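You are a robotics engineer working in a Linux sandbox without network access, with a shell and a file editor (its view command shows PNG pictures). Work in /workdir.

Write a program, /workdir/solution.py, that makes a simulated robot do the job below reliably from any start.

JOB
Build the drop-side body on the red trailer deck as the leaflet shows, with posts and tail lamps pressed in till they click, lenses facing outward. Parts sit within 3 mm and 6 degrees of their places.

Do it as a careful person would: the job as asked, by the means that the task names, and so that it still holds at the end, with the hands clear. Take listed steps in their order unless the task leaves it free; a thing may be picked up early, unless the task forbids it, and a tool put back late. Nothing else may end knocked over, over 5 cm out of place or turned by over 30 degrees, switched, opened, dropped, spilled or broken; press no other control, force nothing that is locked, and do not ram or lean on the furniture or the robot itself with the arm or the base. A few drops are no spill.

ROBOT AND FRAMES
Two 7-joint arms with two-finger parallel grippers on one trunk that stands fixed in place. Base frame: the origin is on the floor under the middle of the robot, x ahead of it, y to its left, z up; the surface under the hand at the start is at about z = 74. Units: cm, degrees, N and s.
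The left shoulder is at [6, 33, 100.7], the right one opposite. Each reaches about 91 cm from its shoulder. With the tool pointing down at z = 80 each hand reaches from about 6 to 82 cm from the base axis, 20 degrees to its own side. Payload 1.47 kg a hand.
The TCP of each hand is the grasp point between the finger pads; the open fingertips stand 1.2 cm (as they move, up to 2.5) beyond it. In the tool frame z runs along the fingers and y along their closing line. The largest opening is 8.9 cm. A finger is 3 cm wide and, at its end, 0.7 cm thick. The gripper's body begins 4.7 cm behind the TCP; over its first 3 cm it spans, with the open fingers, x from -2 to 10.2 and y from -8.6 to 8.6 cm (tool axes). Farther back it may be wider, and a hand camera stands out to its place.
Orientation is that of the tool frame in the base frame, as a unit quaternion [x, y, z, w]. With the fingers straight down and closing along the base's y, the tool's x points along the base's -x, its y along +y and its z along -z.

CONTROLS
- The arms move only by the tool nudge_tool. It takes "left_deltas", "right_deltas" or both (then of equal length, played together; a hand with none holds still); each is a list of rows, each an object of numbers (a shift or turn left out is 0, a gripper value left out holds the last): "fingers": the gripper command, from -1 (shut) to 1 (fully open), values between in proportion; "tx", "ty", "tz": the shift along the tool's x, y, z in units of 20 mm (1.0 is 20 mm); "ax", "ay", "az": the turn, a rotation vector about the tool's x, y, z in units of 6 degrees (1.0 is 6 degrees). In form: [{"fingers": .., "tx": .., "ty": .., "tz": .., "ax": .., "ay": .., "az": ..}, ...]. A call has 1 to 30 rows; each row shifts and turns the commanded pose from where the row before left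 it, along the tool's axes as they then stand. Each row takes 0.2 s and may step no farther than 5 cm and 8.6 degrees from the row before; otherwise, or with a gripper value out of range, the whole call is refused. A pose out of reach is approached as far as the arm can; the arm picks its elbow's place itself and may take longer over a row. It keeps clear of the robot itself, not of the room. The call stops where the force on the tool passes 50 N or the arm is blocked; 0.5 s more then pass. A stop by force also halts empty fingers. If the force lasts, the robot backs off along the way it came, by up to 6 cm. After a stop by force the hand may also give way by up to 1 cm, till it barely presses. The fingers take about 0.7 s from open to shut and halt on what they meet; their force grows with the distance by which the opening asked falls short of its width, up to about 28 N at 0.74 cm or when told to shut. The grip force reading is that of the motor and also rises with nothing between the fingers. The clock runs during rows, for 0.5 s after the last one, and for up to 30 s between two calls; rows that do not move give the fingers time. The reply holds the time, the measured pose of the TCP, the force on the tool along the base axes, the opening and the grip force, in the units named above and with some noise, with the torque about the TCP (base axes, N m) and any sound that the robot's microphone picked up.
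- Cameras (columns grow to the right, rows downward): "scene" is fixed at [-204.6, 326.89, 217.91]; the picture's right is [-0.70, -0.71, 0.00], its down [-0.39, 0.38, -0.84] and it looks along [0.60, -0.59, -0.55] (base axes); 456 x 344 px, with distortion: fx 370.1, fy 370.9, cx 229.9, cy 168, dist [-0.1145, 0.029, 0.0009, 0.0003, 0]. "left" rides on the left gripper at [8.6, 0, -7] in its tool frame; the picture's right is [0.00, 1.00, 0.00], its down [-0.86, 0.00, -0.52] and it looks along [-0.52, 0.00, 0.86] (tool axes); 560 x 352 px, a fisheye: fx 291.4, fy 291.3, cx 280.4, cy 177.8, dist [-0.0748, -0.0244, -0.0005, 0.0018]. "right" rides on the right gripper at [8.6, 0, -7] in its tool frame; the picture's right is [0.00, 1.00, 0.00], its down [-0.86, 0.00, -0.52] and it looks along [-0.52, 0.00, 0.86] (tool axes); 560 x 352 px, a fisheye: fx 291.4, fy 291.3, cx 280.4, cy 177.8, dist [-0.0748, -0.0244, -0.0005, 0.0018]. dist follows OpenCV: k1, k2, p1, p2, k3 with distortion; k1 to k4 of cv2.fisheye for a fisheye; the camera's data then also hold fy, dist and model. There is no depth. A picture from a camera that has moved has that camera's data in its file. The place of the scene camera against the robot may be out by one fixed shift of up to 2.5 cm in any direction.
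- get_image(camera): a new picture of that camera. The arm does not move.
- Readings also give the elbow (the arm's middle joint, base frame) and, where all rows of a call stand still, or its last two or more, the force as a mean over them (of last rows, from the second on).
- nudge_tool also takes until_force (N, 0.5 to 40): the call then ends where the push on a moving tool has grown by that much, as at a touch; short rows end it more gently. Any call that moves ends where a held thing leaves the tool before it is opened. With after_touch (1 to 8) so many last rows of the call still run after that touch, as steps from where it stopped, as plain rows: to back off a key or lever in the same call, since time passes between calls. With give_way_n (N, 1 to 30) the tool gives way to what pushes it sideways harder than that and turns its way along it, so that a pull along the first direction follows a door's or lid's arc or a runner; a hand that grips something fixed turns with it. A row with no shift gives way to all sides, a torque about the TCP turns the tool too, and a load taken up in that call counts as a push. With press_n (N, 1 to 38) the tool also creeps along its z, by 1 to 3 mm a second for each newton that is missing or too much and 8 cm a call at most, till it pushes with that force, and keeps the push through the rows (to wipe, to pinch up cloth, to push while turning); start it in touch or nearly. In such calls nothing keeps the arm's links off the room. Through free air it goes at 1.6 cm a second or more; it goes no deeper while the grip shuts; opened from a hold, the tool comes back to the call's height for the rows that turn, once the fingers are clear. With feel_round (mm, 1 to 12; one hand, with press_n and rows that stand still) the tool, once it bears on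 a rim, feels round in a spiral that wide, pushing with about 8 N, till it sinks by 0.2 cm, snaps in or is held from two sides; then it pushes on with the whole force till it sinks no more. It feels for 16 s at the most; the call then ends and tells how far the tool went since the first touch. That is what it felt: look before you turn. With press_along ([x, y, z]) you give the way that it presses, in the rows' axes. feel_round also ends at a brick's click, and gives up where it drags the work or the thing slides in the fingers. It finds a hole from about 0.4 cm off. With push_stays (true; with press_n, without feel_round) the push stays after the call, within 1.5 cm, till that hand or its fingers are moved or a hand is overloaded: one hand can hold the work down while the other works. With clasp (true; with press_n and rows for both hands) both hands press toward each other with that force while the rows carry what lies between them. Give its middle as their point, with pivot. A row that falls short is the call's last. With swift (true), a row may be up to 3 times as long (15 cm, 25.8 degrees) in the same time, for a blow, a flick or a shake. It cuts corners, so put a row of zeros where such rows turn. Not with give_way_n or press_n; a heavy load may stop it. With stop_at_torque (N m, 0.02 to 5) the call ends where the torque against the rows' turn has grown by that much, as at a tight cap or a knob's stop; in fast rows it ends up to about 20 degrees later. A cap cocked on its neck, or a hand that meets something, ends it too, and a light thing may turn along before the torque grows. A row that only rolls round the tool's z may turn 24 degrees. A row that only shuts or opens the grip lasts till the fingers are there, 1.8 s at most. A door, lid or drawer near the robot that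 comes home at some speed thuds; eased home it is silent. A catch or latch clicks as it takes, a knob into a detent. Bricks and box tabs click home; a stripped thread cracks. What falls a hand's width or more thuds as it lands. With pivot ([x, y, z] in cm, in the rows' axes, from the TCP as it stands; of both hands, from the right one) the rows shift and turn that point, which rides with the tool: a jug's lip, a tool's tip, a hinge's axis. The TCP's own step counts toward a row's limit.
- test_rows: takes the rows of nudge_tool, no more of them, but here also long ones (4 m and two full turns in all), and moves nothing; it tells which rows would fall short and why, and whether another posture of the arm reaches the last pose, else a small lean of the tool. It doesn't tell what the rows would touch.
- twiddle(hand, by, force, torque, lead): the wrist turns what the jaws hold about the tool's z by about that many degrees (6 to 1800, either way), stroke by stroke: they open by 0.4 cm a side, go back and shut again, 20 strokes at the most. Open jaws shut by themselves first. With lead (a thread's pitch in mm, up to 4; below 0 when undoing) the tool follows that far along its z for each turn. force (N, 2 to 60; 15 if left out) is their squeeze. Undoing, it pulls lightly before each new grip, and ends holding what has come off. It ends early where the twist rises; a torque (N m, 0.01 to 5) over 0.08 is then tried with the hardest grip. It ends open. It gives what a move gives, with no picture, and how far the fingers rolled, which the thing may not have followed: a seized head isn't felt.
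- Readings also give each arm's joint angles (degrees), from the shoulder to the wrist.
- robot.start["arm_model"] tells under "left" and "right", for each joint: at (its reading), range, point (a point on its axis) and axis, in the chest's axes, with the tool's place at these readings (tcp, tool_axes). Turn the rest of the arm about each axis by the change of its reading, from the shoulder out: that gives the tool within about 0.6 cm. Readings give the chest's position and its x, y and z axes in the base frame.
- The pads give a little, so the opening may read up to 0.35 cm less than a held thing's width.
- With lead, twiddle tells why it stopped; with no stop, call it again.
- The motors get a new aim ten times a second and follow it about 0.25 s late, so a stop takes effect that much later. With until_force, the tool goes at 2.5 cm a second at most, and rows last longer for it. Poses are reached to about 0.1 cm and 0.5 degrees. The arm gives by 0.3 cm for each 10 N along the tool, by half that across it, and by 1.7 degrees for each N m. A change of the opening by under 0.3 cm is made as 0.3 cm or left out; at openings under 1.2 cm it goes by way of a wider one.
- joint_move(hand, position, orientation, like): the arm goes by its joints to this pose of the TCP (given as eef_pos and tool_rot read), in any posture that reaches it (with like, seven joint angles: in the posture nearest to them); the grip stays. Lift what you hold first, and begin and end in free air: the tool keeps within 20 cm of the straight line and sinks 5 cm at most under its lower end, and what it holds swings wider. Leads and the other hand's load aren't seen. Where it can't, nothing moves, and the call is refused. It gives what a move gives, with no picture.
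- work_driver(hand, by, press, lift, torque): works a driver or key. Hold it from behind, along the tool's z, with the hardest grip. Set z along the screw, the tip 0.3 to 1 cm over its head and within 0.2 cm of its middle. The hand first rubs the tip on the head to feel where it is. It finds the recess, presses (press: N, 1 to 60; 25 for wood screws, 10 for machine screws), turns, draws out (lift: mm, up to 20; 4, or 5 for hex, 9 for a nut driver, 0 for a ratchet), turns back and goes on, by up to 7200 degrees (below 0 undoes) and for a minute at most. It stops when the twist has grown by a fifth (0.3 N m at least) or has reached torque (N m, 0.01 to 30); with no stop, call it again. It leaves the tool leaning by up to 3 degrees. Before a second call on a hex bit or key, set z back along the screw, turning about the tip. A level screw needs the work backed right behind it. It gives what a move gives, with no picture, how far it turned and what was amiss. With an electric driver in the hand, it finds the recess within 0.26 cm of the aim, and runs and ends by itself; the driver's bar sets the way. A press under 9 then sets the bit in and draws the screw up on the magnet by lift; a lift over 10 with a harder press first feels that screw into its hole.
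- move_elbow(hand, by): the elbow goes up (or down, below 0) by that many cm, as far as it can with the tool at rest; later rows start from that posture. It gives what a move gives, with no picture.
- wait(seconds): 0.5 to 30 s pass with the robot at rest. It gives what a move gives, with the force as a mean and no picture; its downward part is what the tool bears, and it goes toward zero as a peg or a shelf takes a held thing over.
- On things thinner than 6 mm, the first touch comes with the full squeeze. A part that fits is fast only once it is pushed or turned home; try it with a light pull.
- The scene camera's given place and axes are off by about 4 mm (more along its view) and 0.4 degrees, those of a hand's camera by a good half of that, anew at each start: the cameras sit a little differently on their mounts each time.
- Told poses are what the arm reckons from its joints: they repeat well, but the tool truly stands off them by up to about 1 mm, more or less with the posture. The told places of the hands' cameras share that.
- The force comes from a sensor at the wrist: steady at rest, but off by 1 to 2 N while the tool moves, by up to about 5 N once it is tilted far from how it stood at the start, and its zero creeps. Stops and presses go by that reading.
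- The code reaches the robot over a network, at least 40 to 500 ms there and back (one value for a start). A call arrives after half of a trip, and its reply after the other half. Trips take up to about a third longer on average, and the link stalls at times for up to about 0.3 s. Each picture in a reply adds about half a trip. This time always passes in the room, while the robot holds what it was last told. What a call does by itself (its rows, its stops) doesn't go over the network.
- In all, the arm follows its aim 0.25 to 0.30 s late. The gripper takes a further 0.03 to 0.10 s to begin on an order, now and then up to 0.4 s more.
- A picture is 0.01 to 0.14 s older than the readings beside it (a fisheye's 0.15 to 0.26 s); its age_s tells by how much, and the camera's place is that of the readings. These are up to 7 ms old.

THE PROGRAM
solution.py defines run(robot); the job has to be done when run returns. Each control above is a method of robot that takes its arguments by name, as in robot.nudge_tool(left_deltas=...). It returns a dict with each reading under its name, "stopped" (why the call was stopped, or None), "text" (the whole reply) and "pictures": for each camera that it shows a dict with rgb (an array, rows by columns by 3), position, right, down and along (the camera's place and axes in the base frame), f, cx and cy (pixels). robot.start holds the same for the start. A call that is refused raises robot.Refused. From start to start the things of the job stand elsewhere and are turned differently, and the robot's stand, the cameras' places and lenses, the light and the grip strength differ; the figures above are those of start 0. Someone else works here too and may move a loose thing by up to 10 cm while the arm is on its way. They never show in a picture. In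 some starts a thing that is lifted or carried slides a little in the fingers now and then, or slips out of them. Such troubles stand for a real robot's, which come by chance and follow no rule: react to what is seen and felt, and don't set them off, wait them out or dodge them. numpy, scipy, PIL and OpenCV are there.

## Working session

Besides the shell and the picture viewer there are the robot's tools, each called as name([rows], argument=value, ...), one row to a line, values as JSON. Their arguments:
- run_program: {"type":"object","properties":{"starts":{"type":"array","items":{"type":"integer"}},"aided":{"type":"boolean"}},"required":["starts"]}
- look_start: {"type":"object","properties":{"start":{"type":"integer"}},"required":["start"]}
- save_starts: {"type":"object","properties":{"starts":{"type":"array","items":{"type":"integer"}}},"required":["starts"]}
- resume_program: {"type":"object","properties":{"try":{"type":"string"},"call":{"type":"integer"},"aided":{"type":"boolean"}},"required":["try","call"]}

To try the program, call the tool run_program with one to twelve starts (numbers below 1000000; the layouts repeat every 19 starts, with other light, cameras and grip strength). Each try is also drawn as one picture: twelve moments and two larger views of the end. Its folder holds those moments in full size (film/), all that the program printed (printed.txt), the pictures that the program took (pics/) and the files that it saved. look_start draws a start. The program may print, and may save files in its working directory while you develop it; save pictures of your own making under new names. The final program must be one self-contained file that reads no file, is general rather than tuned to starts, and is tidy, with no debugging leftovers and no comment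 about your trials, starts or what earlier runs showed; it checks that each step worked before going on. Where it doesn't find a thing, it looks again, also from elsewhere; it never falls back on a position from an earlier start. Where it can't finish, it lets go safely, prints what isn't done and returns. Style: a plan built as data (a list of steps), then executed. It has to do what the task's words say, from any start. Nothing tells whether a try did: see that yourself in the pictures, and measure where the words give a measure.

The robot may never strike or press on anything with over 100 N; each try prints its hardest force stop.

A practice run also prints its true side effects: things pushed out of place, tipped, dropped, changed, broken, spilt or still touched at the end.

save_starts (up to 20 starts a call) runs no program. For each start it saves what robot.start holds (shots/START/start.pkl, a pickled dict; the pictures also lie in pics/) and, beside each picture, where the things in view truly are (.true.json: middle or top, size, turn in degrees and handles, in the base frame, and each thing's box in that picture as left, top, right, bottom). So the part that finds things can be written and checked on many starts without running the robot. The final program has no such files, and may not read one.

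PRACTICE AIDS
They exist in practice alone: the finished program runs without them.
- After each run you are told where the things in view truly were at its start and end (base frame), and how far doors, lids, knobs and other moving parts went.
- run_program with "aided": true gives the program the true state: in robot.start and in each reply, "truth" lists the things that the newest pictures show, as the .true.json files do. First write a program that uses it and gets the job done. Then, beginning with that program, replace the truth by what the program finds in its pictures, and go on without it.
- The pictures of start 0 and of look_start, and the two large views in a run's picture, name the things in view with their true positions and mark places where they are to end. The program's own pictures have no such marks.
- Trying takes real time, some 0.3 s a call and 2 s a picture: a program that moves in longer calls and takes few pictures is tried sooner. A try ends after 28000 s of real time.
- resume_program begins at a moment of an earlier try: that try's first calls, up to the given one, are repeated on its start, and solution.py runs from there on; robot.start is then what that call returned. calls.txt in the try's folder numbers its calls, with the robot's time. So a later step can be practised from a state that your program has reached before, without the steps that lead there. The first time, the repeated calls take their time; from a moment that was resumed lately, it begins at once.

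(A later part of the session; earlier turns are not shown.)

```bash
cd /workdir; cat src/25_kinds.py src/30_vision.py
```

```text
# ---------------------------------------------------------------- the kinds of things, and how to hold them

LEANS = (0, -15, 15, -30, 30, -45, 45)
STEEP_LEANS = LEANS + (-60, 60)


@dataclass(eq=False)
class Grip:
    tool: np.ndarray   # the pose of the TCP in the part's frame
    width: float
    cost: float = 0.0
    play: float = 1.6  # how much wider the fingers stand as they come and go
    hold: int = -1     # grips that differ only by a symmetry of the part share this number

    @property
    def opening(self):
        return min(WIDE_OPEN, self.width + self.play)

    @cached_property
    def body(self):
        return hand_body(self.opening, self.width).at(self.tool)


def pinches(frame, width, depth, leans=LEANS, cost=0.0, play=Grip.play):
    """Grips that close along the y axis of a frame and reach down its z axis, so far past its origin."""
    grips = []
    for lean in leans:
        tip = turn(y=lean) @ shift(-HALF_FINGER * np.clip(lean / 30, -1, 1))
        lowest = tip[2, 3] - HALF_FINGER * abs(tip[2, 0])
        tool = frame @ shift(z=-depth - lowest) @ tip @ DOWN @ shift(z=-fingertip(width))
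        grips += [Grip(tool @ side, width, cost + (lean / 18) ** 2, play) for side in BOTH_SIDES]
    return grips


def even_turns(count):
    return [turn(z=360 * i / count) for i in range(count)]


@dataclass(eq=False)
class Kind:
    name: str
    shape: Shape
    colours: tuple      # the colours that give it away
    rests: tuple = ()   # how it can lie on a flat top: its turn, and the yaw after which that looks the same
    twins: tuple = (np.eye(4),)  # the turns that leave it as it is
    holds: tuple = ()   # its grips, apart from those that its twins add
    entry: float = 0.0  # how far it sinks from the first touch of its socket to its seat
    clicks: bool = False
    load: tuple = ()    # the parts that it holds at first, with their poses

    @cached_property
    def grips(self):
        grips = {}
        for number, hold in enumerate(self.holds):
            behind_fingers = hold.body.solids.subset(slice(6, None))
            if not behind_fingers.meet(self.shape.body.points, 0.0):
                for tool in (twin @ hold.tool for twin in self.twins):
                    grips.setdefault(tuple(np.round(tool, 2).ravel() + 0.0), replace(hold, tool=tool, hold=number))
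        return list(grips.values())

    def twin_near(self, T, other):
        """Of the poses in which the thing looks as it does at T, the one that is turned least from another."""
        return min((T @ twin for twin in self.twins), key=lambda T: angle_between(T, other))

    def lying(self, height):
        """Its poses at rest on a top of this height, over the origin, each with its period of yaw."""
        return [(shift(z=height - carry(T, self.shape.face_points)[:, 2].min())
                 @ pose(-carry(T, self.shape.centre) * (1, 1, 0)) @ T, period) for T, period in self.rests]


def lamp_kind():
    """A lying lamp is taken low by its ends, which leaves their upper half to the other hand."""
    front, back = shift(0.5) @ turn(y=90), shift(-0.5) @ turn(y=-90)
    holds = (pinches(shift(z=1.6), 3.4, 0.7, (0, -15, 15, -30, 30))
             + pinches(shift(z=-0.87) @ front, 3.4, 0.83, (0,), cost=1)
             + pinches(shift(z=-0.87) @ back, 3.4, 1.03, (0,), cost=1)
             + pinches(shift(z=0.8) @ front, 3.4, 0.83, STEEP_LEANS, play=1.2)
             + pinches(shift(z=0.2) @ front, 3.4, 0.83, (45, 52), cost=4)
             + pinches(shift(z=1.4) @ front, 3.4, 0.83, (-45, -52), cost=4)
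             + pinches(shift(z=0.3) @ front @ turn(z=90), 2.64, 0.83, STEEP_LEANS, cost=3, play=1.2)
             + pinches(shift(z=0.8) @ back, 3.4, 1.03)
             + pinches(turn(x=180), 3.4, 0.62, (0, -30, 30), cost=2))
    rests = ((turn(y=-90), 360), (turn(y=90), 360), (turn(x=180), 360))
    return Kind("tail lamp", lamp_shape(), (RED, AMBER, BLACK), rests, holds=holds, entry=1.02, clicks=True)


def toolbox_kind():
    holds = (pinches(shift(z=3.05) @ turn(z=90), 2.8, 1.7) + pinches(shift(z=3.05), 5.6, 1.7, cost=1)
             + pinches(shift(1.39, 0, -0.45) @ turn(y=90), 5.5, 2.0, (0,), cost=2))
    rests = ((np.eye(4), 180), (turn(y=90), 360))
    return Kind("toolbox", toolbox_shape(), (GREEN,), rests, BOTH_SIDES, holds, POCKET_DEPTH)


def extinguisher_kind():
    holds = (pinches(shift(z=3.4), 1.35, 1.9, STEEP_LEANS)
             + pinches(shift(0.65, 0, -0.3) @ turn(y=90), 1.35, 1.12, (0,), cost=2)
             + pinches(shift(0.65, 0, 1.7) @ turn(y=90), 1.35, 1.12, (0, -30, 30), cost=2))
    rests = ((np.eye(4), 1), (turn(y=90), 360))
    return Kind("fire extinguisher", extinguisher_shape(), (RED,), rests, even_turns(12), holds, POCKET_DEPTH)


def post_kind():
    holds = (pinches(shift(z=POST_HEIGHT), 1.6, 2.45)
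             + pinches(shift(0.8, 0, 0.9) @ turn(y=90), 1.6, 1.35, (0,), cost=2)
             + pinches(shift(0.8, 0, 2.6) @ turn(y=90), 1.6, 1.35, (0, -30, 30), cost=2))
    return Kind("post", post_shape(), (RED,), ((turn(y=90), 360),), even_turns(4), holds, 1.3, clicks=True)


def panel_kind(name, colour, height=4.6, **looks):
    holds = [grip for x, cost in ((0, 0), (2.5, 1), (4.5, 2.5)) for grip in
             pinches(shift(x, 0, height), 0.6, 1.9, STEEP_LEANS, cost)]
    holds += [grip for x in (-3.8, 3.8) for grip in
              pinches(shift(x, 0.3, height / 2) @ turn(x=-90), height, 0.47, (0,), cost=3)]
    return Kind(name, panel_shape(colour, **looks), (colour,), ((turn(x=90), 360),), BOTH_SIDES, holds, POST_HEIGHT)


def bow_kind():
    holds = pinches(shift(z=CRADLE_HEIGHT), 1.0, 1.1) + pinches(shift(4.0, 0, 6.63), 1.0, 1.1, cost=2)
    holds += [grip for x in (-4.4, 4.4) for grip in
              pinches(shift(x, 0.5, 6.3) @ turn(y=np.sign(x) * 8) @ turn(x=-90), 0.55, 0.85, (0,), cost=3)]
    return Kind("roof bow", bow_shape(), (STEEL,), ((turn(x=90), 360),), BOTH_SIDES, holds, 1.1)


def pole_kind():
    holds = [grip for x, cost in ((3.2, 0), (6.0, 1), (12.8, 6), (15.2, 9)) for grip in
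             pinches(shift(x), 0.9, 0.9, (0, -20, 20, -40, 40, 60), cost) + pinches(shift(x), 0.9, 0.35, (0,), cost + 4)]
    twins = [side @ turn(x=roll) for side in BOTH_SIDES for roll in range(0, 360, 20)]
    return Kind("ridge pole", pole_shape(), (STEEL,), ((np.eye(4), 180),), twins, holds, 1.1)


def holder_kind(name, shape, colours, period, load=(), holds=()):
    return Kind(name, shape, colours, ((np.eye(4), period),), holds=holds, load=load)


LAMP, TOOLBOX, EXTINGUISHER = lamp_kind(), toolbox_kind(), extinguisher_kind()
POST, BOW, POLE = post_kind(), bow_kind(), pole_kind()
SIDE_PANEL = panel_kind("side panel", GREY)
TAILGATE = panel_kind("tailgate", YELLOW, stripes=True)
HEADBOARD = panel_kind("headboard", BLUE, 6.8, crest=True)

DECK = holder_kind("deck", deck_shape(), (RED, GREY), 360)
LEDGES = Shape.of(ledge_pieces(), 0.2)
POST_BLOCK = holder_kind("post block", board_shape(7.05, 4.4, 2.0), (RED,), 180,
                         [(POST, shift(x, y, 2.0)) for x in (-4.7, 0, 4.7) for y in (-2.35, 2.35)])
COMB = holder_kind("panel comb", comb_shape(), (GREY, YELLOW, BLUE), 360,
                   [(kind, shift(0, 3.3 * (slot - 2.5), 0.8))
                    for slot, kind in enumerate([SIDE_PANEL] * 4 + [TAILGATE, HEADBOARD])],
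                   [grip for x in (-6, 6) for y in (-8.25, -4.95, 8.25)
                    for grip in pinches(shift(x, y, 2.2), 1.74, 0.8, (0, -15, 15), play=0.9)])
BOW_RACK = holder_kind("bow rack", board_shape(9.15, 5.4, 1.0), (STEEL,), 180, [(BOW, shift(0, y, 1.0)) for y in (-4, 0, 4)])
POLE_REST = holder_kind("pole rest", pole_rest_shape(), (STEEL, BROWN), 180, [(POLE, shift(z=3.4))])
LAMP_BLOCK = holder_kind("lamp block", lamp_block_shape(), (BROWN,), 180)
LEAFLET = holder_kind("leaflet", leaflet_shape(), (WHITE,), 360)


@dataclass
class Step:
    """Parts of one kind that go to these seats on the deck, in any order."""
    kind: Kind
    seats: list


PLAN = [
    Step(LAMP, [shift(x, y) for x, y in LAMP_SLOTS]),
    Step(EXTINGUISHER, [shift(-19.97, 4.53, -POCKET_DEPTH)]),
    Step(TOOLBOX, [shift(-19.95, -2.4, -POCKET_DEPTH)]),
    Step(POST, [shift(x, y) for x, y in POST_HOLES]),
    Step(SIDE_PANEL, [shift(x, y) for x in (-8, 8) for y in (-8, 8)]),
    Step(TAILGATE, [shift(16) @ turn(z=90)]),
    Step(HEADBOARD, [shift(-16) @ turn(z=90)]),
    Step(BOW, [shift(x, 0, POST_HEIGHT) @ turn(z=90) for x in (-16, 0, 16)]),
    Step(POLE, [shift(z=POST_HEIGHT + CRADLE_HEIGHT + 0.45)]),
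]


# ---------------------------------------------------------------- pictures

# For each colour: its log(R/G) and log(B/G), their spreads, and its least and greatest brightness
# against the table's.
PALETTE = {
    WOOD: (0.19, -0.29, 0.07, 0.10, 0.25, 3.0),
    BROWN: (0.36, -0.38, 0.10, 0.13, 0.15, 3.0),
    RED: (1.25, -0.08, 0.35, 0.17, 0.20, 3.0),
    AMBER: (0.50, -1.50, 0.17, 0.55, 0.55, 3.0),
    YELLOW: (0.22, -1.50, 0.11, 0.55, 0.45, 3.0),
    GREEN: (-0.75, -0.50, 0.30, 0.16, 0.20, 3.0),
    BLUE: (-0.50, 0.58, 0.22, 0.22, 0.20, 3.0),
    GREY: (-0.01, 0.00, 0.06, 0.07, 0.33, 3.0),
    WHITE: (0.02, -0.04, 0.05, 0.07, 0.65, 9.0),
    BLACK: (0.10, -0.05, 0.25, 0.18, 0.00, 0.40),
}
TABLE_TINT = np.array([1.21, 1.0, 0.75])


def camera_pose(picture):
    axes = np.array([picture["right"], picture["down"], picture["along"]]).T
    return pose(picture["position"], Rotation.from_matrix(axes).as_matrix())


def white_balance(rgb):
    """The gains that give the wooden table, which fills most of the picture, its usual tint."""
    sample = rgb[5:200, 100:460].reshape(-1, 3) + 1.0
    a, b = np.log(sample[:, 0] / sample[:, 1]), np.log(sample[:, 2] / sample[:, 1])
    wood = (np.abs(a - 0.19) < 0.17) & (np.abs(b + 0.29) < 0.17) & (sample[:, 1] > 50)
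    return TABLE_TINT / np.exp([np.median(a[wood]), 0, np.median(b[wood])]) if wood.sum() > 3000 else np.ones(3)


def tint_error(seen, expected):
    """How far a tint is off; being still more vivid than a vivid colour hardly counts."""
    error = seen - expected
    return np.where(error * expected > 0, 0.3 * error, error) if abs(expected) > 0.55 else error


class View:
    """One picture of a hand camera, with the pose of the tool from which it was taken."""

    def __init__(self, hand, picture, tool, mount, balance, opening=8.9):
        self.hand, self.tool, self.mount, self.opening = hand, tool, mount, opening
        self.focal = np.array([picture["f"], picture["fy"]])
        self.centre = np.array([picture["cx"], picture["cy"]])
        self.dist = np.asarray(picture["dist"], float)
        self.image = (picture["rgb"] * balance).astype(np.float32)

    @property
    def camera(self):
        return self.tool @ self.mount

    @cached_property
    def fingers(self):
        return Solids.of(finger_pieces(self.opening)).at(self.tool)

    @cached_property
    def coarse_rays(self):
        height, width = self.image.shape[:2]
        return self.rays(np.stack(np.meshgrid(np.arange(2, width, 4), np.arange(2, height, 4)), axis=-1))

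    def render(self, solids):
        """Maps of the range and the colour that these solids and the hand's own fingers would show."""
        ranges, colours, _ = Solids.join([solids, self.fingers]).cast(self.camera[:3, 3], self.coarse_rays.reshape(-1, 3))
        return [cv2.resize(values.reshape(self.coarse_rays.shape[:2]).astype(np.float32), self.image.shape[1::-1],
                           interpolation=cv2.INTER_NEAREST) for values in (ranges, colours)]

    def shows(self, point):
        ray = point - self.camera[:3, 3]
        return self.pixels(point)[1] and self.fingers.cast(self.camera[:3, 3], unit(ray)[None])[0][0] > np.linalg.norm(ray)

    def _stretch(self, angle):
        return 1 + np.polyval(np.r_[self.dist[::-1], 0], angle * angle)

    def pixels(self, points):
        """Where points of the base frame lie in the picture, and whether they lie well inside it."""
        local = carry(inverse(self.camera), points)
        radius = np.hypot(local[..., 0], local[..., 1]) + 1e-9
        angle = np.arctan2(radius, local[..., 2])
        pixels = self.centre + self.focal * local[..., :2] * (angle * self._stretch(angle) / radius)[..., None]
        height, width = self.image.shape[:2]
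        inside = (angle < 1.03) & (pixels > 4).all(axis=-1) & (pixels < (width - 5, height - 5)).all(axis=-1)
        return pixels, inside

    def rays(self, pixels):
        """The unit directions, in the base frame, in which these pixels look."""
        flat = (pixels - self.centre) / self.focal
        bent = np.linalg.norm(flat, axis=-1) + 1e-9
        angle = bent.copy()
        for _ in range(10):
            angle = bent / self._stretch(angle)
        local = np.concatenate([flat * (np.sin(angle) / bent)[..., None], np.cos(angle)[..., None]], axis=-1)
        return local @ self.camera[:3, :3].T

    @cached_property
    def likeness(self):
        """For each colour, a map of how well each pixel agrees with it, from 0 to 1."""
        smooth = cv2.GaussianBlur(self.image, (0, 0), 0.9)
        logs = np.log(smooth + 6)
        a, b = logs[..., 0] - logs[..., 1], logs[..., 2] - logs[..., 1]
        value = smooth.max(axis=2)
        wood = (np.abs(a - 0.19) < 0.1) & (np.abs(b + 0.29) < 0.12) & (value > 45)
        level = float(np.median(value[wood])) if wood.sum() > 2000 else 120.0
        grain = (2.0 / (smooth.mean(axis=2) + 6)) ** 2
        maps = np.empty((ANY + 1,) + a.shape, np.float32)
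        for colour, (a0, b0, sa, sb, darkest, brightest) in PALETTE.items():
            off = tint_error(a, a0) ** 2 / (sa * sa + grain) + tint_error(b, b0) ** 2 / (sb * sb + grain)
            lit = np.clip((value / level - darkest) / 0.1 + 1, 0, 1)
            lit *= np.clip((brightest - value / level) / 0.15 + 1, 0, 1)
            maps[colour] = lit / (1 + (off / 4) ** 2)
        maps[HOLE] = np.clip((0.75 - value / level) / 0.3, 0, 1)
        maps[STEEL] = np.maximum(maps[GREY], maps[WHITE])
        maps[ANY] = 0.6
        return maps

    def agreement(self, colours, pixels):
        height, width = self.image.shape[:2]
        column = np.clip(np.rint(pixels[..., 0]).astype(int), 0, width - 1)
        row = np.clip(np.rint(pixels[..., 1]).astype(int), 0, height - 1)
        return self.likeness[colours, row, column]


@dataclass
class Edges:
    """The points of a model's edges that a view should show, with the colours on their two sides."""
    points: np.ndarray
    ways: np.ndarray
    before: np.ndarray
    after: np.ndarray
    weights: np.ndarray


def expected_edges(view, shape, T, others):
    """The edges of a shape at pose T that the view shows clear of other edges."""
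    eye, focal = view.camera[:3, 3], view.focal[0]
    points, ways = carry(T, shape.edge_points), shape.edge_ways @ T[:3, :3].T
    on_axis = shape.edge_radii > 0
    middles, axes, radii = points[on_axis], ways[on_axis], shape.edge_radii[on_axis, None]
    aside = np.cross(middles - eye, axes)
    sine = np.minimum(radii / np.linalg.norm(aside, axis=1, keepdims=True), 1)
    middles, aside = middles + radii * sine * np.cross(unit(aside), axes), unit(aside) * radii * np.sqrt(1 - sine ** 2)
    order = np.r_[np.nonzero(~on_axis)[0], np.tile(np.nonzero(on_axis)[0], 2)]
    points, ways = np.vstack([points[~on_axis], middles + aside, middles - aside]), ways[order]
    steps, sharp = shape.edge_steps[order], shape.edge_radii[order] == 0
    ranges = np.linalg.norm(points - eye, axis=1)
    rays = (points - eye) / ranges[:, None]
    across = np.cross(rays, ways)
    length = focal * steps * np.linalg.norm(across, axis=1) / ranges
    stride = np.maximum(1, (3.0 / (length + 1e-6)).astype(int))
    keep = view.pixels(points)[1] & (np.arange(len(points)) // 4 % stride == 0) & (stride < 12)
    scene = Solids.join([shape.solids.at(T), others])
    keep[keep] = scene.cast(eye, rays[keep])[0] > ranges[keep] - 0.08
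    points, ways, rays, across = points[keep], ways[keep], rays[keep], unit(across[keep])
    sides = [scene.cast(eye, unit(rays + offset / focal * across))[1:] for offset in (-2.6, -0.4, 0.4, 2.6)]
    (c0, n0), (c1, n1), (c2, n2), (c3, n3) = sides
    flat = ((n0 * n1).sum(axis=1) > 0.9) & ((n2 * n3).sum(axis=1) > 0.9)
    crease = sharp[keep] & (c1 == c2) & ((n1 * n2).sum(axis=1) < 0.5) & flat & ~np.isin(c1, (BLACK, HOLE, STEEL, ANY))
    alike = np.isin(c1, (BLACK, HOLE)) & np.isin(c2, (BLACK, HOLE))
    good = (c0 == c1) & (c2 == c3) & ((c1 != c2) | crease) & ~alike
    weights = np.minimum(length * stride, 5.0)[keep] / 5.0 * np.where(crease, 0.4, 1.0)
    back = inverse(T)
    return Edges(carry(back, points[good]), ways[good] @ T[:3, :3], c1[good], c2[good], weights[good])


def match_edges(view, edges, T, reach):
    """Looks across each expected edge for the real one, up to reach pixels off.

    Returns the rays to the edges found, and how much each is to be trusted (0 to 1).
    """
    points, ways = carry(T, edges.points), edges.ways @ T[:3, :3].T
    pixels = view.pixels(points)[0]
    along = unit(view.pixels(points + 0.01 * ways)[0] - pixels)
    across = np.c_[-along[:, 1], along[:, 0]]
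    steps = np.arange(-2 * int(reach) - 6, 2 * int(reach) + 7) / 2
    line = (pixels[:, None] + steps[None, :, None] * across[:, None]).astype(np.float32)
    profile = sum(cv2.remap(view.image, line + (offset * along[:, None]).astype(np.float32), None,
                            cv2.INTER_LINEAR, borderMode=cv2.BORDER_REPLICATE) for offset in (-1.5, 0, 1.5)) / 3
    jump = (profile[:, 8:-4] + profile[:, 9:-3] - profile[:, 4:-8] - profile[:, 3:-9]) / 2
    level = (profile[:, 8:-4] + profile[:, 4:-8]).mean(axis=2) / 2 + 25
    shade = jump.mean(axis=2, keepdims=True)
    strength = np.sqrt(shade[..., 0] ** 2 + ((jump - shade) ** 2).sum(axis=2)) / level
    fits = ((0.15 + view.agreement(edges.before[:, None], line[:, 1:-11]))
            * (0.15 + view.agreement(edges.after[:, None], line[:, 11:-1]))) / 1.3
    peak = np.zeros(strength.shape, bool)
    peak[:, 1:-1] = (strength[:, 1:-1] >= strength[:, :-2]) & (strength[:, 1:-1] > strength[:, 2:])
    worth = peak * fits * np.clip((strength - 0.05) / 0.2, 0, 1)
    best = (worth * np.exp(-0.7 * (steps[6:-6] / reach) ** 2)).argmax(axis=1)
    rows = np.arange(len(best))
    window = profile[rows[:, None], best[:, None] + np.arange(1, 12)]
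    low, high = window[:, :2].mean(axis=1), window[:, -2:].mean(axis=1)
    share = np.einsum("nkc,nc->nk", window[:, 1:-1] - low[:, None], high - low)
    share /= ((high - low) ** 2).sum(axis=1)[:, None] + 1e-6
    offset = steps[6:-6][best] + np.clip(0.5 * (0.5 - share).sum(axis=1), -1, 1)
    return view.rays(pixels + offset[:, None] * across), np.sqrt(worth[rows, best])


def edge_errors(view, edges, T, rays):
    """The misfit of each edge in pixels, and its gradient for a shift of the edge's point."""
    points = carry(T, edges.points)
    offsets = points - view.camera[:3, 3]
    slope = unit(np.cross(rays, edges.ways @ T[:3, :3].T)) * view.focal[0]
    slope /= np.linalg.norm(offsets, axis=1)[:, None]
    return (slope * offsets).sum(axis=1), slope, points


def twist_slopes(frame, slope, points):
    """The gradient of the misfits for a twist of the points in the given frame."""
    slope, arm = slope @ frame[:3, :3], carry(inverse(frame), points)
    return np.c_[slope, np.radians(np.cross(arm, slope))]


@dataclass
class Fit:
    T: np.ndarray
    support: float      # the share of the expected edges that were found in place
    amount: float       # how much edge was expected
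    spread: np.ndarray  # the uncertainty left in each of the six freedoms
    merit: float = 0.0

    def good(self, support=0.45, amount=6.0):
        return self.support >= support and self.amount >= amount


def fit_shape(shape, guess, freedom, sights, reaches=(6, 3, 2), pivot=None):
    """Refines the pose of a shape from its edges.

    sights lists (view, other solids).  freedom gives the spread of the guess along and about the
    axes of pivot, a frame that rides with the shape.
    """
    pivot = np.eye(4) if pivot is None else pivot
    freedom, state = np.maximum(np.asarray(freedom, float), 1e-4), np.zeros(6)
    T, normal, found, amount = guess, np.diag(freedom ** -2), 0.0, 0.0
    for reach in reaches:
        matched = []
        for view, others in sights:
            edges = expected_edges(view, shape, T, others)
            if len(edges.points):
                matched.append((view, edges) + match_edges(view, edges, T, reach))
        for scale in (0.5 * reach, 0.35 * reach, 0.25 * reach):
            normal, pull, found, amount = np.diag(freedom ** -2), -state / freedom ** 2, 0.0, 0.0
            for view, edges, rays, trust in matched:
                error, slope, points = edge_errors(view, edges, T, rays)
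                slopes = twist_slopes(T @ pivot, slope, points)
                weight = edges.weights * trust / (1 + (error / scale) ** 2) ** 2
                normal += slopes.T @ (slopes * weight[:, None])
                pull -= slopes.T @ (weight * error)
                found += float(edges.weights @ (np.minimum(1.5 * trust, 1) * (np.abs(error) < 1.2)))
                amount += float(edges.weights.sum())
            state = state + np.linalg.solve(normal, pull)
            T = guess @ pivot @ twist(state) @ inverse(pivot)
    return Fit(T, found / max(amount, 1e-6), amount, np.sqrt(np.diag(np.linalg.inv(normal))))
```

```bash
cd /workdir; cat src/35_search.py src/37_calibration.py src/40_arms.py
```

```text
# ---------------------------------------------------------------- finding things

TABLE = Solids.of([block(WOOD, (15, 115), (-80, 130), (TABLE_Z - 4, TABLE_Z))])
WORK_AREA = np.array([(26.0, -66.0), (100.0, 60.0)])
KIT_WIDTH = 98.0  # the stretch of the table, from its right end on, that holds only this kit
CELL = 0.4
LOOK_ALIKES = {WOOD: (), AMBER: (AMBER, YELLOW, RED), BLACK: (BLACK, HOLE),
               GREY: (GREY, STEEL), STEEL: (GREY, STEEL)}


class ColourMap:
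    """What a set of views shows on level planes, leaving out known things: how well each place agrees with a colour."""

    def __init__(self, views, known, area):
        self.views, self.known = views, known
        self.grid = np.stack(np.meshgrid(*(np.arange(low, high, CELL) for low, high in area.T)), axis=-1)
        self.renders = [view.render(known) for view in views]
        self.planes, self.layers = {}, {}

    def _plane(self, height):
        """For each view: where it shows the places of this plane, and how well."""
        points = np.dstack([self.grid, np.full(self.grid.shape[:2], height)])
        for view, (ranges, colours) in zip(self.views, self.renders):
            pixels, inside = view.pixels(points)
            pixels, span = pixels.astype(np.float32), np.linalg.norm(points - view.camera[:3, 3], axis=2)
            nearest = cv2.erode(np.where(colours == WOOD, np.float32(1e4), ranges), np.ones((5, 5)))
            clear = cv2.remap(nearest, pixels, None, cv2.INTER_NEAREST) > span
            yield pixels, (inside * clear * (40 / span) ** 3).astype(np.float32)

    def layer(self, colour, height):
        height = round(height * 2) / 2
        if (colour, height) not in self.layers:
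            if height not in self.planes:
                self.planes = {height: list(self._plane(height))}
            total, weights = 0.0, 0.05
            for view, (ranges, colours), (pixels, weight) in zip(self.views, self.renders, self.planes[height]):
                explained = np.isin(colours, (ANY, WHITE) + LOOK_ALIKES.get(colour, (colour,))) & (ranges < 1e3)
                open_pixels = cv2.erode((~explained).astype(np.float32), np.ones((5, 5)))
                weight = weight * cv2.remap(open_pixels, pixels, None, cv2.INTER_NEAREST)
                total = total + weight * cv2.remap(view.likeness[colour], pixels, None, cv2.INTER_LINEAR)
                weights = weights + weight
            self.layers[colour, height] = total / weights
        return self.layers[colour, height]


def stencils(shape, rest, colours):
    """For each telling colour, at two heights: where on that plane the shape shows the colour."""
    solids, faces = shape.solids.at(rest), carry(rest, shape.face_points)
    size = int(np.ceil((np.linalg.norm(faces[:, :2], axis=1).max() + 2.0) / CELL))
    grid = np.stack(np.meshgrid(*[np.arange(-size, size + 1) * CELL] * 2), axis=-1).reshape(-1, 2)
    eyes = [np.array([0, 0, 45.0])] + [carry(turn(z=a), (18, 0, 45)) for a in range(0, 360, 60)]
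    for colour in colours:
        for height in {round(2 * h) / 2 for h in np.percentile(faces[shape.face_colours == colour, 2], (50, 85))}:
            points = np.c_[grid, np.full(len(grid), height)]
            seen = [solids.cast(eye + rest[:3, 3] * UP, unit(points - eye - rest[:3, 3] * UP))[1] for eye in eyes]
            share = np.mean(np.array(seen) == colour, axis=0).reshape(2 * size + 1, -1).astype(np.float32)
            if share.max() > 0.3:
                inner = share ** 2
                ring = cv2.dilate((share > 0.4 * share.max()).astype(np.float32), np.ones((7, 7))) * (1 - share) ** 3
                yield colour, height, inner.sum(), inner / inner.sum() - 0.8 * ring / ring.sum()


def likely_poses(colour_map, shape, rest, colours, period, count):
    """The most promising poses of a shape that lies as in rest, at any place and heading."""
    tints, heights, areas, kernels = zip(*stencils(shape, rest, colours))
    layers, size = list(map(colour_map.layer, tints, heights)), len(kernels[0])
    step = min(20.0, np.degrees(1.0 / (CELL * size / 2 - 1.6)))
    found = []
    for yaw in np.linspace(0, period, max(1, int(np.ceil(period / step))), endpoint=False):
        warp = cv2.getRotationMatrix2D((size // 2, size // 2), -yaw, 1)
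        scores = [cv2.filter2D(layer, -1, cv2.warpAffine(kernel, warp, (size, size)), borderType=cv2.BORDER_CONSTANT)
                  for layer, kernel in zip(layers, kernels)]
        score = np.exp(np.average(np.log(np.maximum(scores, 0) + 0.05), axis=0, weights=np.sqrt(areas))) - 0.05
        rows, columns = np.nonzero((score >= cv2.dilate(score, np.ones((5, 5)))) & (score > 0.04))
        found += [(score[r, c], yaw, colour_map.grid[r, c]) for r, c in zip(rows, columns)]
    chosen = []
    for score, yaw, place in sorted(found, key=lambda entry: -entry[0])[:3000]:
        nearby = [(np.linalg.norm(place - p), abs((yaw - y + period / 2) % period - period / 2))
                  for _, y, p in chosen if np.linalg.norm(place - p) < 3.0]
        if len(nearby) < 3 and all(gap > 1.5 or turned > 2.5 * step for gap, turned in nearby):
            chosen.append((score, yaw, place))
        if len(chosen) == count:
            break
    return [(score, shift(*place) @ turn(z=yaw) @ rest) for score, yaw, place in chosen]


def colour_agreement(shape, T, sights):
    """How well the faces of a shape show their colours, and how many cm2 of them are in sight."""
    total = area = 0.0
    for view, others in sights:
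        points, eye = carry(T, shape.face_points), view.camera[:3, 3]
        pixels, inside = view.pixels(points)
        rays = unit(points - eye)
        facing = -(rays * (shape.face_normals @ T[:3, :3].T)).sum(axis=1)
        keep = inside & (facing > 0.1) & (shape.face_colours != ANY)
        keep &= np.arange(len(keep)) % (1 + keep.sum() // 400) == 0
        met = Solids.join([shape.solids.at(T), others]).cast(eye, rays[keep])[0]
        keep[keep] = met > np.linalg.norm(points[keep] - eye, axis=1) - 0.05
        weights = (facing * shape.face_areas)[keep]
        total += float(weights @ view.agreement(shape.face_colours[keep], pixels[keep]))
        area += float(weights.sum())
    return total / (area + 1e-6), area


def best_views(views, point, count):
    """The views that show this point largest."""
    def worth(view):
        off_centre = np.linalg.norm((view.pixels(point)[0] - view.centre) / view.focal)
        return (1.3 - off_centre ** 2) / np.linalg.norm(point - view.camera[:3, 3])
    return sorted((view for view in views if view.shows(point)), key=worth, reverse=True)[:count]


def level_pivot(shape, T):
    """A frame in the middle of the shape whose axes are those of the base."""
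    return pose(shape.centre, T[:3, :3].T)


def verify(shape, guess, freedom, views, others, reaches=(7, 4, 2)):
    """Fits the shape near a guess.  The fit's merit tells how well both edges and colours agree."""
    pivot = level_pivot(shape, guess)
    sights = [(view, Solids.join([others, view.fingers])) for view in best_views(views, (guess @ pivot)[:3, 3], 4)]
    fit = fit_shape(shape, guess, freedom, sights, reaches, pivot)
    fit.merit = fit.support * colour_agreement(shape, fit.T, sights)[0] * min(1.0, fit.amount / 8) if sights else 0.0
    return fit


def search(colour_map, shape, rests, colours, tries=8):
    """Fits of a shape, best first.  rests lists how it may lie, with the yaw after which that looks the same."""
    fits = []
    for rest, period in rests:
        seeds = likely_poses(colour_map, shape, rest, colours, period, tries)
        fits += [verify(shape, T, (0.6, 0.6, 0.06, 0.3, 0.3, 8), colour_map.views, colour_map.known)
                 for score, T in seeds if score > 0.4 * seeds[0][0]]
    possible = (fit for fit in fits if not colour_map.known.meet(carry(fit.T, shape.face_points), -0.45))
    return sorted(possible, key=lambda fit: -fit.merit)


def find_leaflet(views, known):
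    """The leaflet leans on its stand at the back of the table and faces the robot."""
    shape = LEAFLET.shape
    sights = [(view, Solids.join([known, view.fingers])) for view in best_views(views, np.array([86.0, 0.0, 80.0]), 4)]
    guesses = [shift(x, y, TABLE_Z) @ turn(z=yaw)
               for x in range(74, 99, 3) for y in range(-30, 31, 5) for yaw in (-16, -8, 0, 8, 16)]
    face = shape.face_points[shape.face_normals[:, 0] < -0.5][::7]
    strip = np.array([(x, y, 0) for x in (-1.5, -3.0) for y in np.linspace(-21, 21, 15)]
                     + [(x, y, 0) for x in (1.0, 4.0, 7.0) for y in (-25, -23, 23, 25)])

    def share(points, colours):
        seen = [np.maximum(*(view.agreement(colour, pixels[inside]) for colour in colours))
                for view, _ in sights for pixels, inside in [view.pixels(points)]]
        return np.concatenate(seen).sum() / (sum(map(len, seen)) + 10)

    guesses.sort(key=lambda T: -share(carry(T, face), (WHITE, GREY)) * share(carry(T, strip), (WOOD, BROWN)) ** 2)
    best, guesses = Fit(guesses[0], 0.0, 0.0, np.ones(6)), guesses[:6]
    for _ in range(3):
        for guess in guesses:
            level = shift(guess[0, 3], guess[1, 3], TABLE_Z) @ turn(z=heading(guess))
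            fit = verify(shape, level, (2, 3, 0.2, 0.3, 1.5, 5), [view for view, _ in sights], known, (20, 12, 6, 3))
            best = max(best, fit, key=lambda fit: fit.support)
            if best.support > 0.85:
                return best
        guesses = [best.T @ shift(x, y) @ turn(z=yaw) for y in (-4, 4, 0, -8, 8) for x, yaw in ((0, 0), (-3, 0), (2, -10), (2, 10))]
    return best


def table_end(views, known):
    """Where the table ends on the right; a wall stands there."""
    colour_map = ColourMap(views, known, np.array([(35.0, -76.0), (90.0, -46.0)]))
    bare = np.percentile(colour_map.layer(WOOD, TABLE_Z), 75, axis=1) < 0.55
    return colour_map.grid[bare, 0, 1].max(initial=-76.0)


def find_clutter(views, known):
    """The wall, and columns that enclose whatever else stands on the table: all that no view sees past."""
    edge = table_end(views, known)
    cell, levels = 1.5, TABLE_Z + np.arange(0.8, 34, 2.0)
    xs, ys = np.arange(36, 101, cell), np.arange(edge + KIT_WIDTH, 78, cell)
    voxels = np.stack(np.meshgrid(xs, ys, levels, indexing="ij"), axis=-1)
    free, seen = np.zeros(voxels.shape[:3], bool), np.zeros(voxels.shape[:3], int)
    for view in views:
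        ranges, colours = view.render(known)
        wooden = cv2.erode(((view.likeness[WOOD] > 0.4) & (view.likeness[HOLE] < 0.85)).astype(np.uint8), np.ones((3, 3))) > 0
        explained = wooden | (cv2.dilate(((colours != WOOD) & (ranges < 1e3)).astype(np.uint8), np.ones((9, 9))) > 0)
        pixels, inside = view.pixels(voxels)
        column, row = np.rint(pixels[inside]).astype(int).T
        nearest = cv2.erode(ranges, np.ones((9, 9)))[row, column]
        in_front = np.linalg.norm(voxels[inside] - view.camera[:3, 3], axis=1) < nearest + 2.0
        seen[inside] += in_front
        free[inside] |= in_front & explained[row, column] & (nearest < 1e3)
    solid = ~free & (seen[..., :1] > 0)
    for level in (3, 2, 1, 0):
        solid[..., level] |= solid[..., level + 1] & (seen[..., level + 1] > 1)
    filled = np.cumprod(solid, axis=2).sum(axis=2)
    pieces = [block(ANY, (-30, 120), (edge - 20, edge), (TABLE_Z - 4, 200))]
    for y, counts in zip(ys, filled.T):
        for count, run in itertools.groupby(zip(counts, xs), key=lambda entry: entry[0]):
            run = [x for _, x in run]
            if count:
                pieces.append(block(ANY, (run[0] - cell / 2, run[-1] + cell / 2), (y - cell / 2, y + cell / 2),
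                                    (TABLE_Z, levels[count - 1] + 1.0)))
    return pieces


def fingertips_shape():
    """The ends of the fully open fingers, as the hand's own camera sees them."""
    shape = Shape.of([block(BLACK, 1.42, (4.44, 4.64), (-3.5, 1.1), side) for side in BOTH_SIDES]
                     + [block(BLACK, 1.49, (4.64, 5.16), (-3.5, 1.11), side) for side in BOTH_SIDES], 0.1)
    return Shape(shape.solids, shape.edges[shape.edges[:, 2] > -0.3], shape.faces)


def calibrate(T, views):
    """Finds the deck's pose and the true mounts of the cameras together, from views of the deck and the fingertips.

    The views are corrected in place.  Returns the deck's pose and the mount of each hand.
    """
    mounts, tips = {view.hand: view.mount for view in views}, fingertips_shape()
    hands, tools = list(mounts), [view.tool for view in views]
    T = guess = shift(T[0, 3], T[1, 3], TABLE_Z + DECK_HEIGHT) @ turn(z=heading(T))
    freedom = np.r_[1, 1, 0.03, 0.02, 0.02, 2, np.tile([0.2, 0.2, 0.4, 0.25, 0.25, 0.25], len(hands)),
                    np.full(6 * len(views), 0.05)]
    state = np.zeros((1 + len(hands) + len(views), 6))
    slots = [(1 + hands.index(view.hand), 1 + len(hands) + i) for i, view in enumerate(views)]
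    for reach in (12, 8, 5, 3, 2, 2):
        matched = []
        for view, slot in zip(views, slots):
            on_deck = expected_edges(view, DECK.shape, T, Solids.join([TABLE, view.fingers]))
            on_tips = expected_edges(view, tips, view.tool, TABLE)
            for edges, place in ((on_deck, T), (on_tips, view.tool)):
                if len(edges.points):
                    rays, trust = match_edges(view, edges, place, reach)
                    matched.append((view, slot, edges, edges is on_deck, rays @ view.camera[:3, :3], trust))
        for scale in (0.5 * reach, 0.3 * reach):
            normal, pull = np.diag(freedom ** -2), -state.ravel() / freedom ** 2
            for view, (mount, tool), edges, of_deck, rays, trust in matched:
                error, slope, points = edge_errors(view, edges, T if of_deck else view.tool, rays @ view.camera[:3, :3].T)
                slopes = np.zeros((len(error),) + state.shape)
                slopes[:, mount] = -twist_slopes(view.camera, slope, points)
                if of_deck:
                    slopes[:, 0], slopes[:, tool] = twist_slopes(T, slope, points), -twist_slopes(view.tool, slope, points)
                slopes, weight = slopes.reshape(len(error), -1), edges.weights * trust / (1 + (error / scale) ** 2) ** 2
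                normal += slopes.T @ (slopes * weight[:, None])
                pull -= slopes.T @ (weight * error)
            state += np.linalg.solve(normal, pull).reshape(state.shape)
            T = guess @ twist(state[0])
            for view, told, (mount, tool) in zip(views, tools, slots):
                view.mount, view.tool = mounts[view.hand] @ twist(state[mount]), told @ twist(state[tool])
    return T, {view.hand: view.mount for view in views}


# ---------------------------------------------------------------- the arms

WRIST = 24.7  # how far the wrist's middle lies behind the TCP


class Trouble(Exception):
    """A move did not go as planned; planning anew may help."""


class Impasse(Exception):
    """The job cannot be finished."""


class Kinematics:
    """The joints of one arm.  Every method works on many postures at once."""

    def __init__(self, start, hand):
        model = start["arm_model"][hand]
        chest = pose(start["chest position"], np.array(start["chest axes"]).T)
        self.rest, self.limits = np.array(model["at"]), np.array(model["range"])
        self.points, self.axes = carry(chest, model["point"]), unit(np.array(model["axis"]) @ chest[:3, :3].T)
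        self.tool = chest @ pose(model["tcp"], Rotation.from_matrix(np.array(model["tool_axes"]).T).as_matrix())
        self.shoulder = self.points[0]

    def forward(self, joints):
        """The tool's poses, and the points and axes of the joints."""
        count = len(joints)
        R, t = np.tile(np.eye(3), (count, 1, 1)), np.zeros((count, 3))
        points, axes = np.empty((count, 7, 3)), np.empty((count, 7, 3))
        for i, angle in enumerate(np.radians(joints - self.rest).T):
            points[:, i], axes[:, i] = R @ self.points[i] + t, R @ self.axes[i]
            K = np.cross(np.eye(3), self.axes[i])
            R = R @ (np.eye(3) + np.sin(angle)[:, None, None] * K + (1 - np.cos(angle))[:, None, None] * (K @ K))
            t = points[:, i] - R @ self.points[i]
        tools = np.tile(np.eye(4), (count, 1, 1))
        tools[:, :3, :3], tools[:, :3, 3] = R @ self.tool[:3, :3], R @ self.tool[:3, 3] + t
        return tools, points, axes

    def slack(self, tools):
        """How much farther the arm could stretch at these poses."""
        way = tools[..., :3, 2]
        wrist = tools[..., :3, 3] - WRIST * way - self.shoulder
        along = (wrist * way).sum(axis=-1)
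        across = np.sqrt(np.maximum((wrist * wrist).sum(axis=-1) - along ** 2, 0))
        return 64.8 - np.hypot(along, across - 7.6)

    def solve(self, tools):
        """Elbow-up postures for these poses, and the strain of each: infinite where there is none."""
        tools = np.asarray(tools).reshape(-1, 4, 4)
        joints, strain = np.zeros((len(tools), 7)), np.full(len(tools), np.inf)
        slack = self.slack(tools)
        some = slack > 0.5
        goal, free = tools[some], [0, 1, 3, 4, 5, 6]
        wrist = goal[:, :3, 3] - WRIST * goal[:, :3, 2] - self.shoulder
        q = np.tile([0.0, 15, 0, 90, 0, 70, 0], (len(goal), 1))
        q[:, 0] = np.degrees(np.arctan2(wrist[:, 1], wrist[:, 0])) * self.axes[0, 2]
        now, _, axes = self.forward(q)
        between_x = np.swapaxes(now[:, :3, :3], 1, 2) @ goal[:, :3, :3]
        roll = np.arctan2(between_x[:, 1, 0] - between_x[:, 0, 1], between_x[:, 0, 0] + between_x[:, 1, 1])
        q[:, 6] = np.degrees(roll) * np.sign(self.axes[6] @ self.tool[:3, 2])
        busy = np.ones(len(goal), bool)
        for _ in range(30):
            if not busy.any():
                break
            now, points, axes = self.forward(q[busy])
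            twisted = Rotation.from_matrix(goal[busy, :3, :3] @ np.swapaxes(now[:, :3, :3], 1, 2)).as_rotvec()
            error = np.c_[goal[busy, :3, 3] - now[:, :3, 3], 30 * twisted]
            J = np.concatenate([np.cross(axes, now[:, None, :3, 3] - points), 30 * axes], axis=2)[:, free]
            step = np.degrees(np.linalg.solve(J @ np.swapaxes(J, 1, 2) + np.eye(6), J @ error[..., None])[..., 0])
            step *= np.minimum(1, 25 / (np.abs(step).max(axis=1, keepdims=True) + 1e-9))
            q[np.ix_(busy, free)] += step
            q[:, 3] = np.clip(q[:, 3], 24, 175)
            busy[busy] = np.linalg.norm(error, axis=1) > 0.05
        q[:, [0, 4, 6]] = (q[:, [0, 4, 6]] + 180) % 360 - 180
        margin = np.minimum(q - self.limits[:, 0], self.limits[:, 1] - q).min(axis=1)
        cost = (np.maximum(0, 3 - slack[some]) * 6 + np.maximum(0, 30 - margin) * 0.6
                + np.maximum(0, 35 - q[:, 5]) * 0.6 + np.maximum(0, 12 - q[:, 5]) * 3)
        joints[some], strain[some] = q, np.where(~busy & (margin > 8) & (q[:, 5] > 1), cost, np.inf)
        return joints, strain


class Arm:
    """One arm: its latest readings, the pose that it was last told, its camera and what it holds."""

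    def __init__(self, robot, hand):
        self.robot, self.hand = robot, hand
        self.kinematics = Kinematics(robot.start, hand)
        self.side = np.sign(self.kinematics.shoulder[1])
        self.partner = self.load = self.grip = None
        self.clicked = False
        self.read(robot.start)
        self.aim = self.T
        picture = robot.start["pictures"][hand]
        self.told_mount = self.mount = inverse(self.T) @ camera_pose(picture)
        self.balance = white_balance(picture["rgb"])

    def read(self, reply):
        rotation = Rotation.from_quat(reply[self.hand + "_tool_rot"]).as_matrix()
        self.T = pose(reply[self.hand + "_eef_pos"], rotation)
        self.joints = np.array(reply[self.hand + "_joint angles"], float)
        self.opening = float(reply[self.hand + "_width"])
        self.force = np.array(reply[self.hand + "_wrist_force"], float)

    def _call(self, control, **arguments):
        reply = control(**arguments)
        self.read(reply)
        self.partner.read(reply)
        self.stopped = reply.get("stopped")
        self.clicked |= any(sound in str(reply.get("heard")) for sound in ("snap", "click"))
        for arm in (self, self.partner):
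            if arm.load is not None and arm.opening < arm.grip.width - 0.38:
                part, arm.load, arm.grip, self.aim = arm.load, None, None, self.T
                part.lose()
                raise Trouble("the %s slipped out of the fingers" % part.kind.name)

    @property
    def body(self):
        """The room that the hand and its load need, in the tool's frame."""
        hand = hand_body(round(self.opening, 1))
        return hand if self.load is None else Body.join([hand, self.load.kind.shape.body.at(self.load.local)])

    @property
    def solids(self):
        return Solids.of(finger_pieces(self.opening) + housing_pieces()).at(self.T)

    def look(self):
        picture = self.robot.get_image(camera=self.hand)["pictures"][self.hand]
        self.T = camera_pose(picture) @ inverse(self.told_mount)
        return View(self.hand, picture, self.T, self.mount, self.balance, self.opening)

    def _play(self, rows, **options):
        self._call(self.robot.nudge_tool, **{self.hand + "_deltas": rows}, **options)

    def slide(self, *targets, pace=4.0, still=0, **options):
        """Moves the tool in straight lines through the targets, at so many cm a row; False if it was stopped."""
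        rows, passed = [], [self.aim]
        for target in targets:
            count = max(1, int(np.ceil(max(distance(self.aim, target) / pace, angle_between(self.aim, target) / 8))))
            way = [between(self.aim, target, i / count) for i in range(count + 1)]
            rows += [dict(zip(("tx", "ty", "tz", "ax", "ay", "az"),
                              map(float, six_of(inverse(a) @ b) / (2, 2, 2, 6, 6, 6)))) for a, b in zip(way, way[1:])]
            self.aim = target
            passed += way[1:]
        rows += [{"tz": 0.0} for _ in range(still)]
        for first in range(0, len(rows), 30):
            self._play(rows[first:first + 30], **options)
            if self.stopped and "row's line" in self.stopped and targets:
                line = [between(a, b, share) for a, b in zip(passed, passed[1:]) for share in np.linspace(0, 1, 21)]
                self.aim = min(line, key=lambda T: distance(T, self.T))
            elif self.stopped or "press_n" in options:
                self.aim = self.T
            if self.stopped:
                return False
        return True

    def set_fingers(self, opening):
        self._play([{"fingers": float(np.clip(2 * opening / WIDE_OPEN - 1, -1, 1))}])
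        if self.stopped:
            self.aim = self.T

    def swing(self, target):
        """Goes to a pose by the joints, into an elbow-up posture; False if it did not get there."""
        joints, strain = self.kinematics.solve(target)
        like = {"like": [float(q) for q in joints[0]]} if np.isfinite(strain[0]) else {}
        try:
            self._call(self.robot.joint_move, hand=self.hand, position=[float(x) for x in target[:3, 3]],
                       orientation=[float(x) for x in Rotation.from_matrix(target[:3, :3]).as_quat()], **like)
        except self.robot.Refused:
            return False
        arrived = not self.stopped and distance(self.T, target) < 1.0
        self.aim = target if arrived else self.T
        return arrived
```

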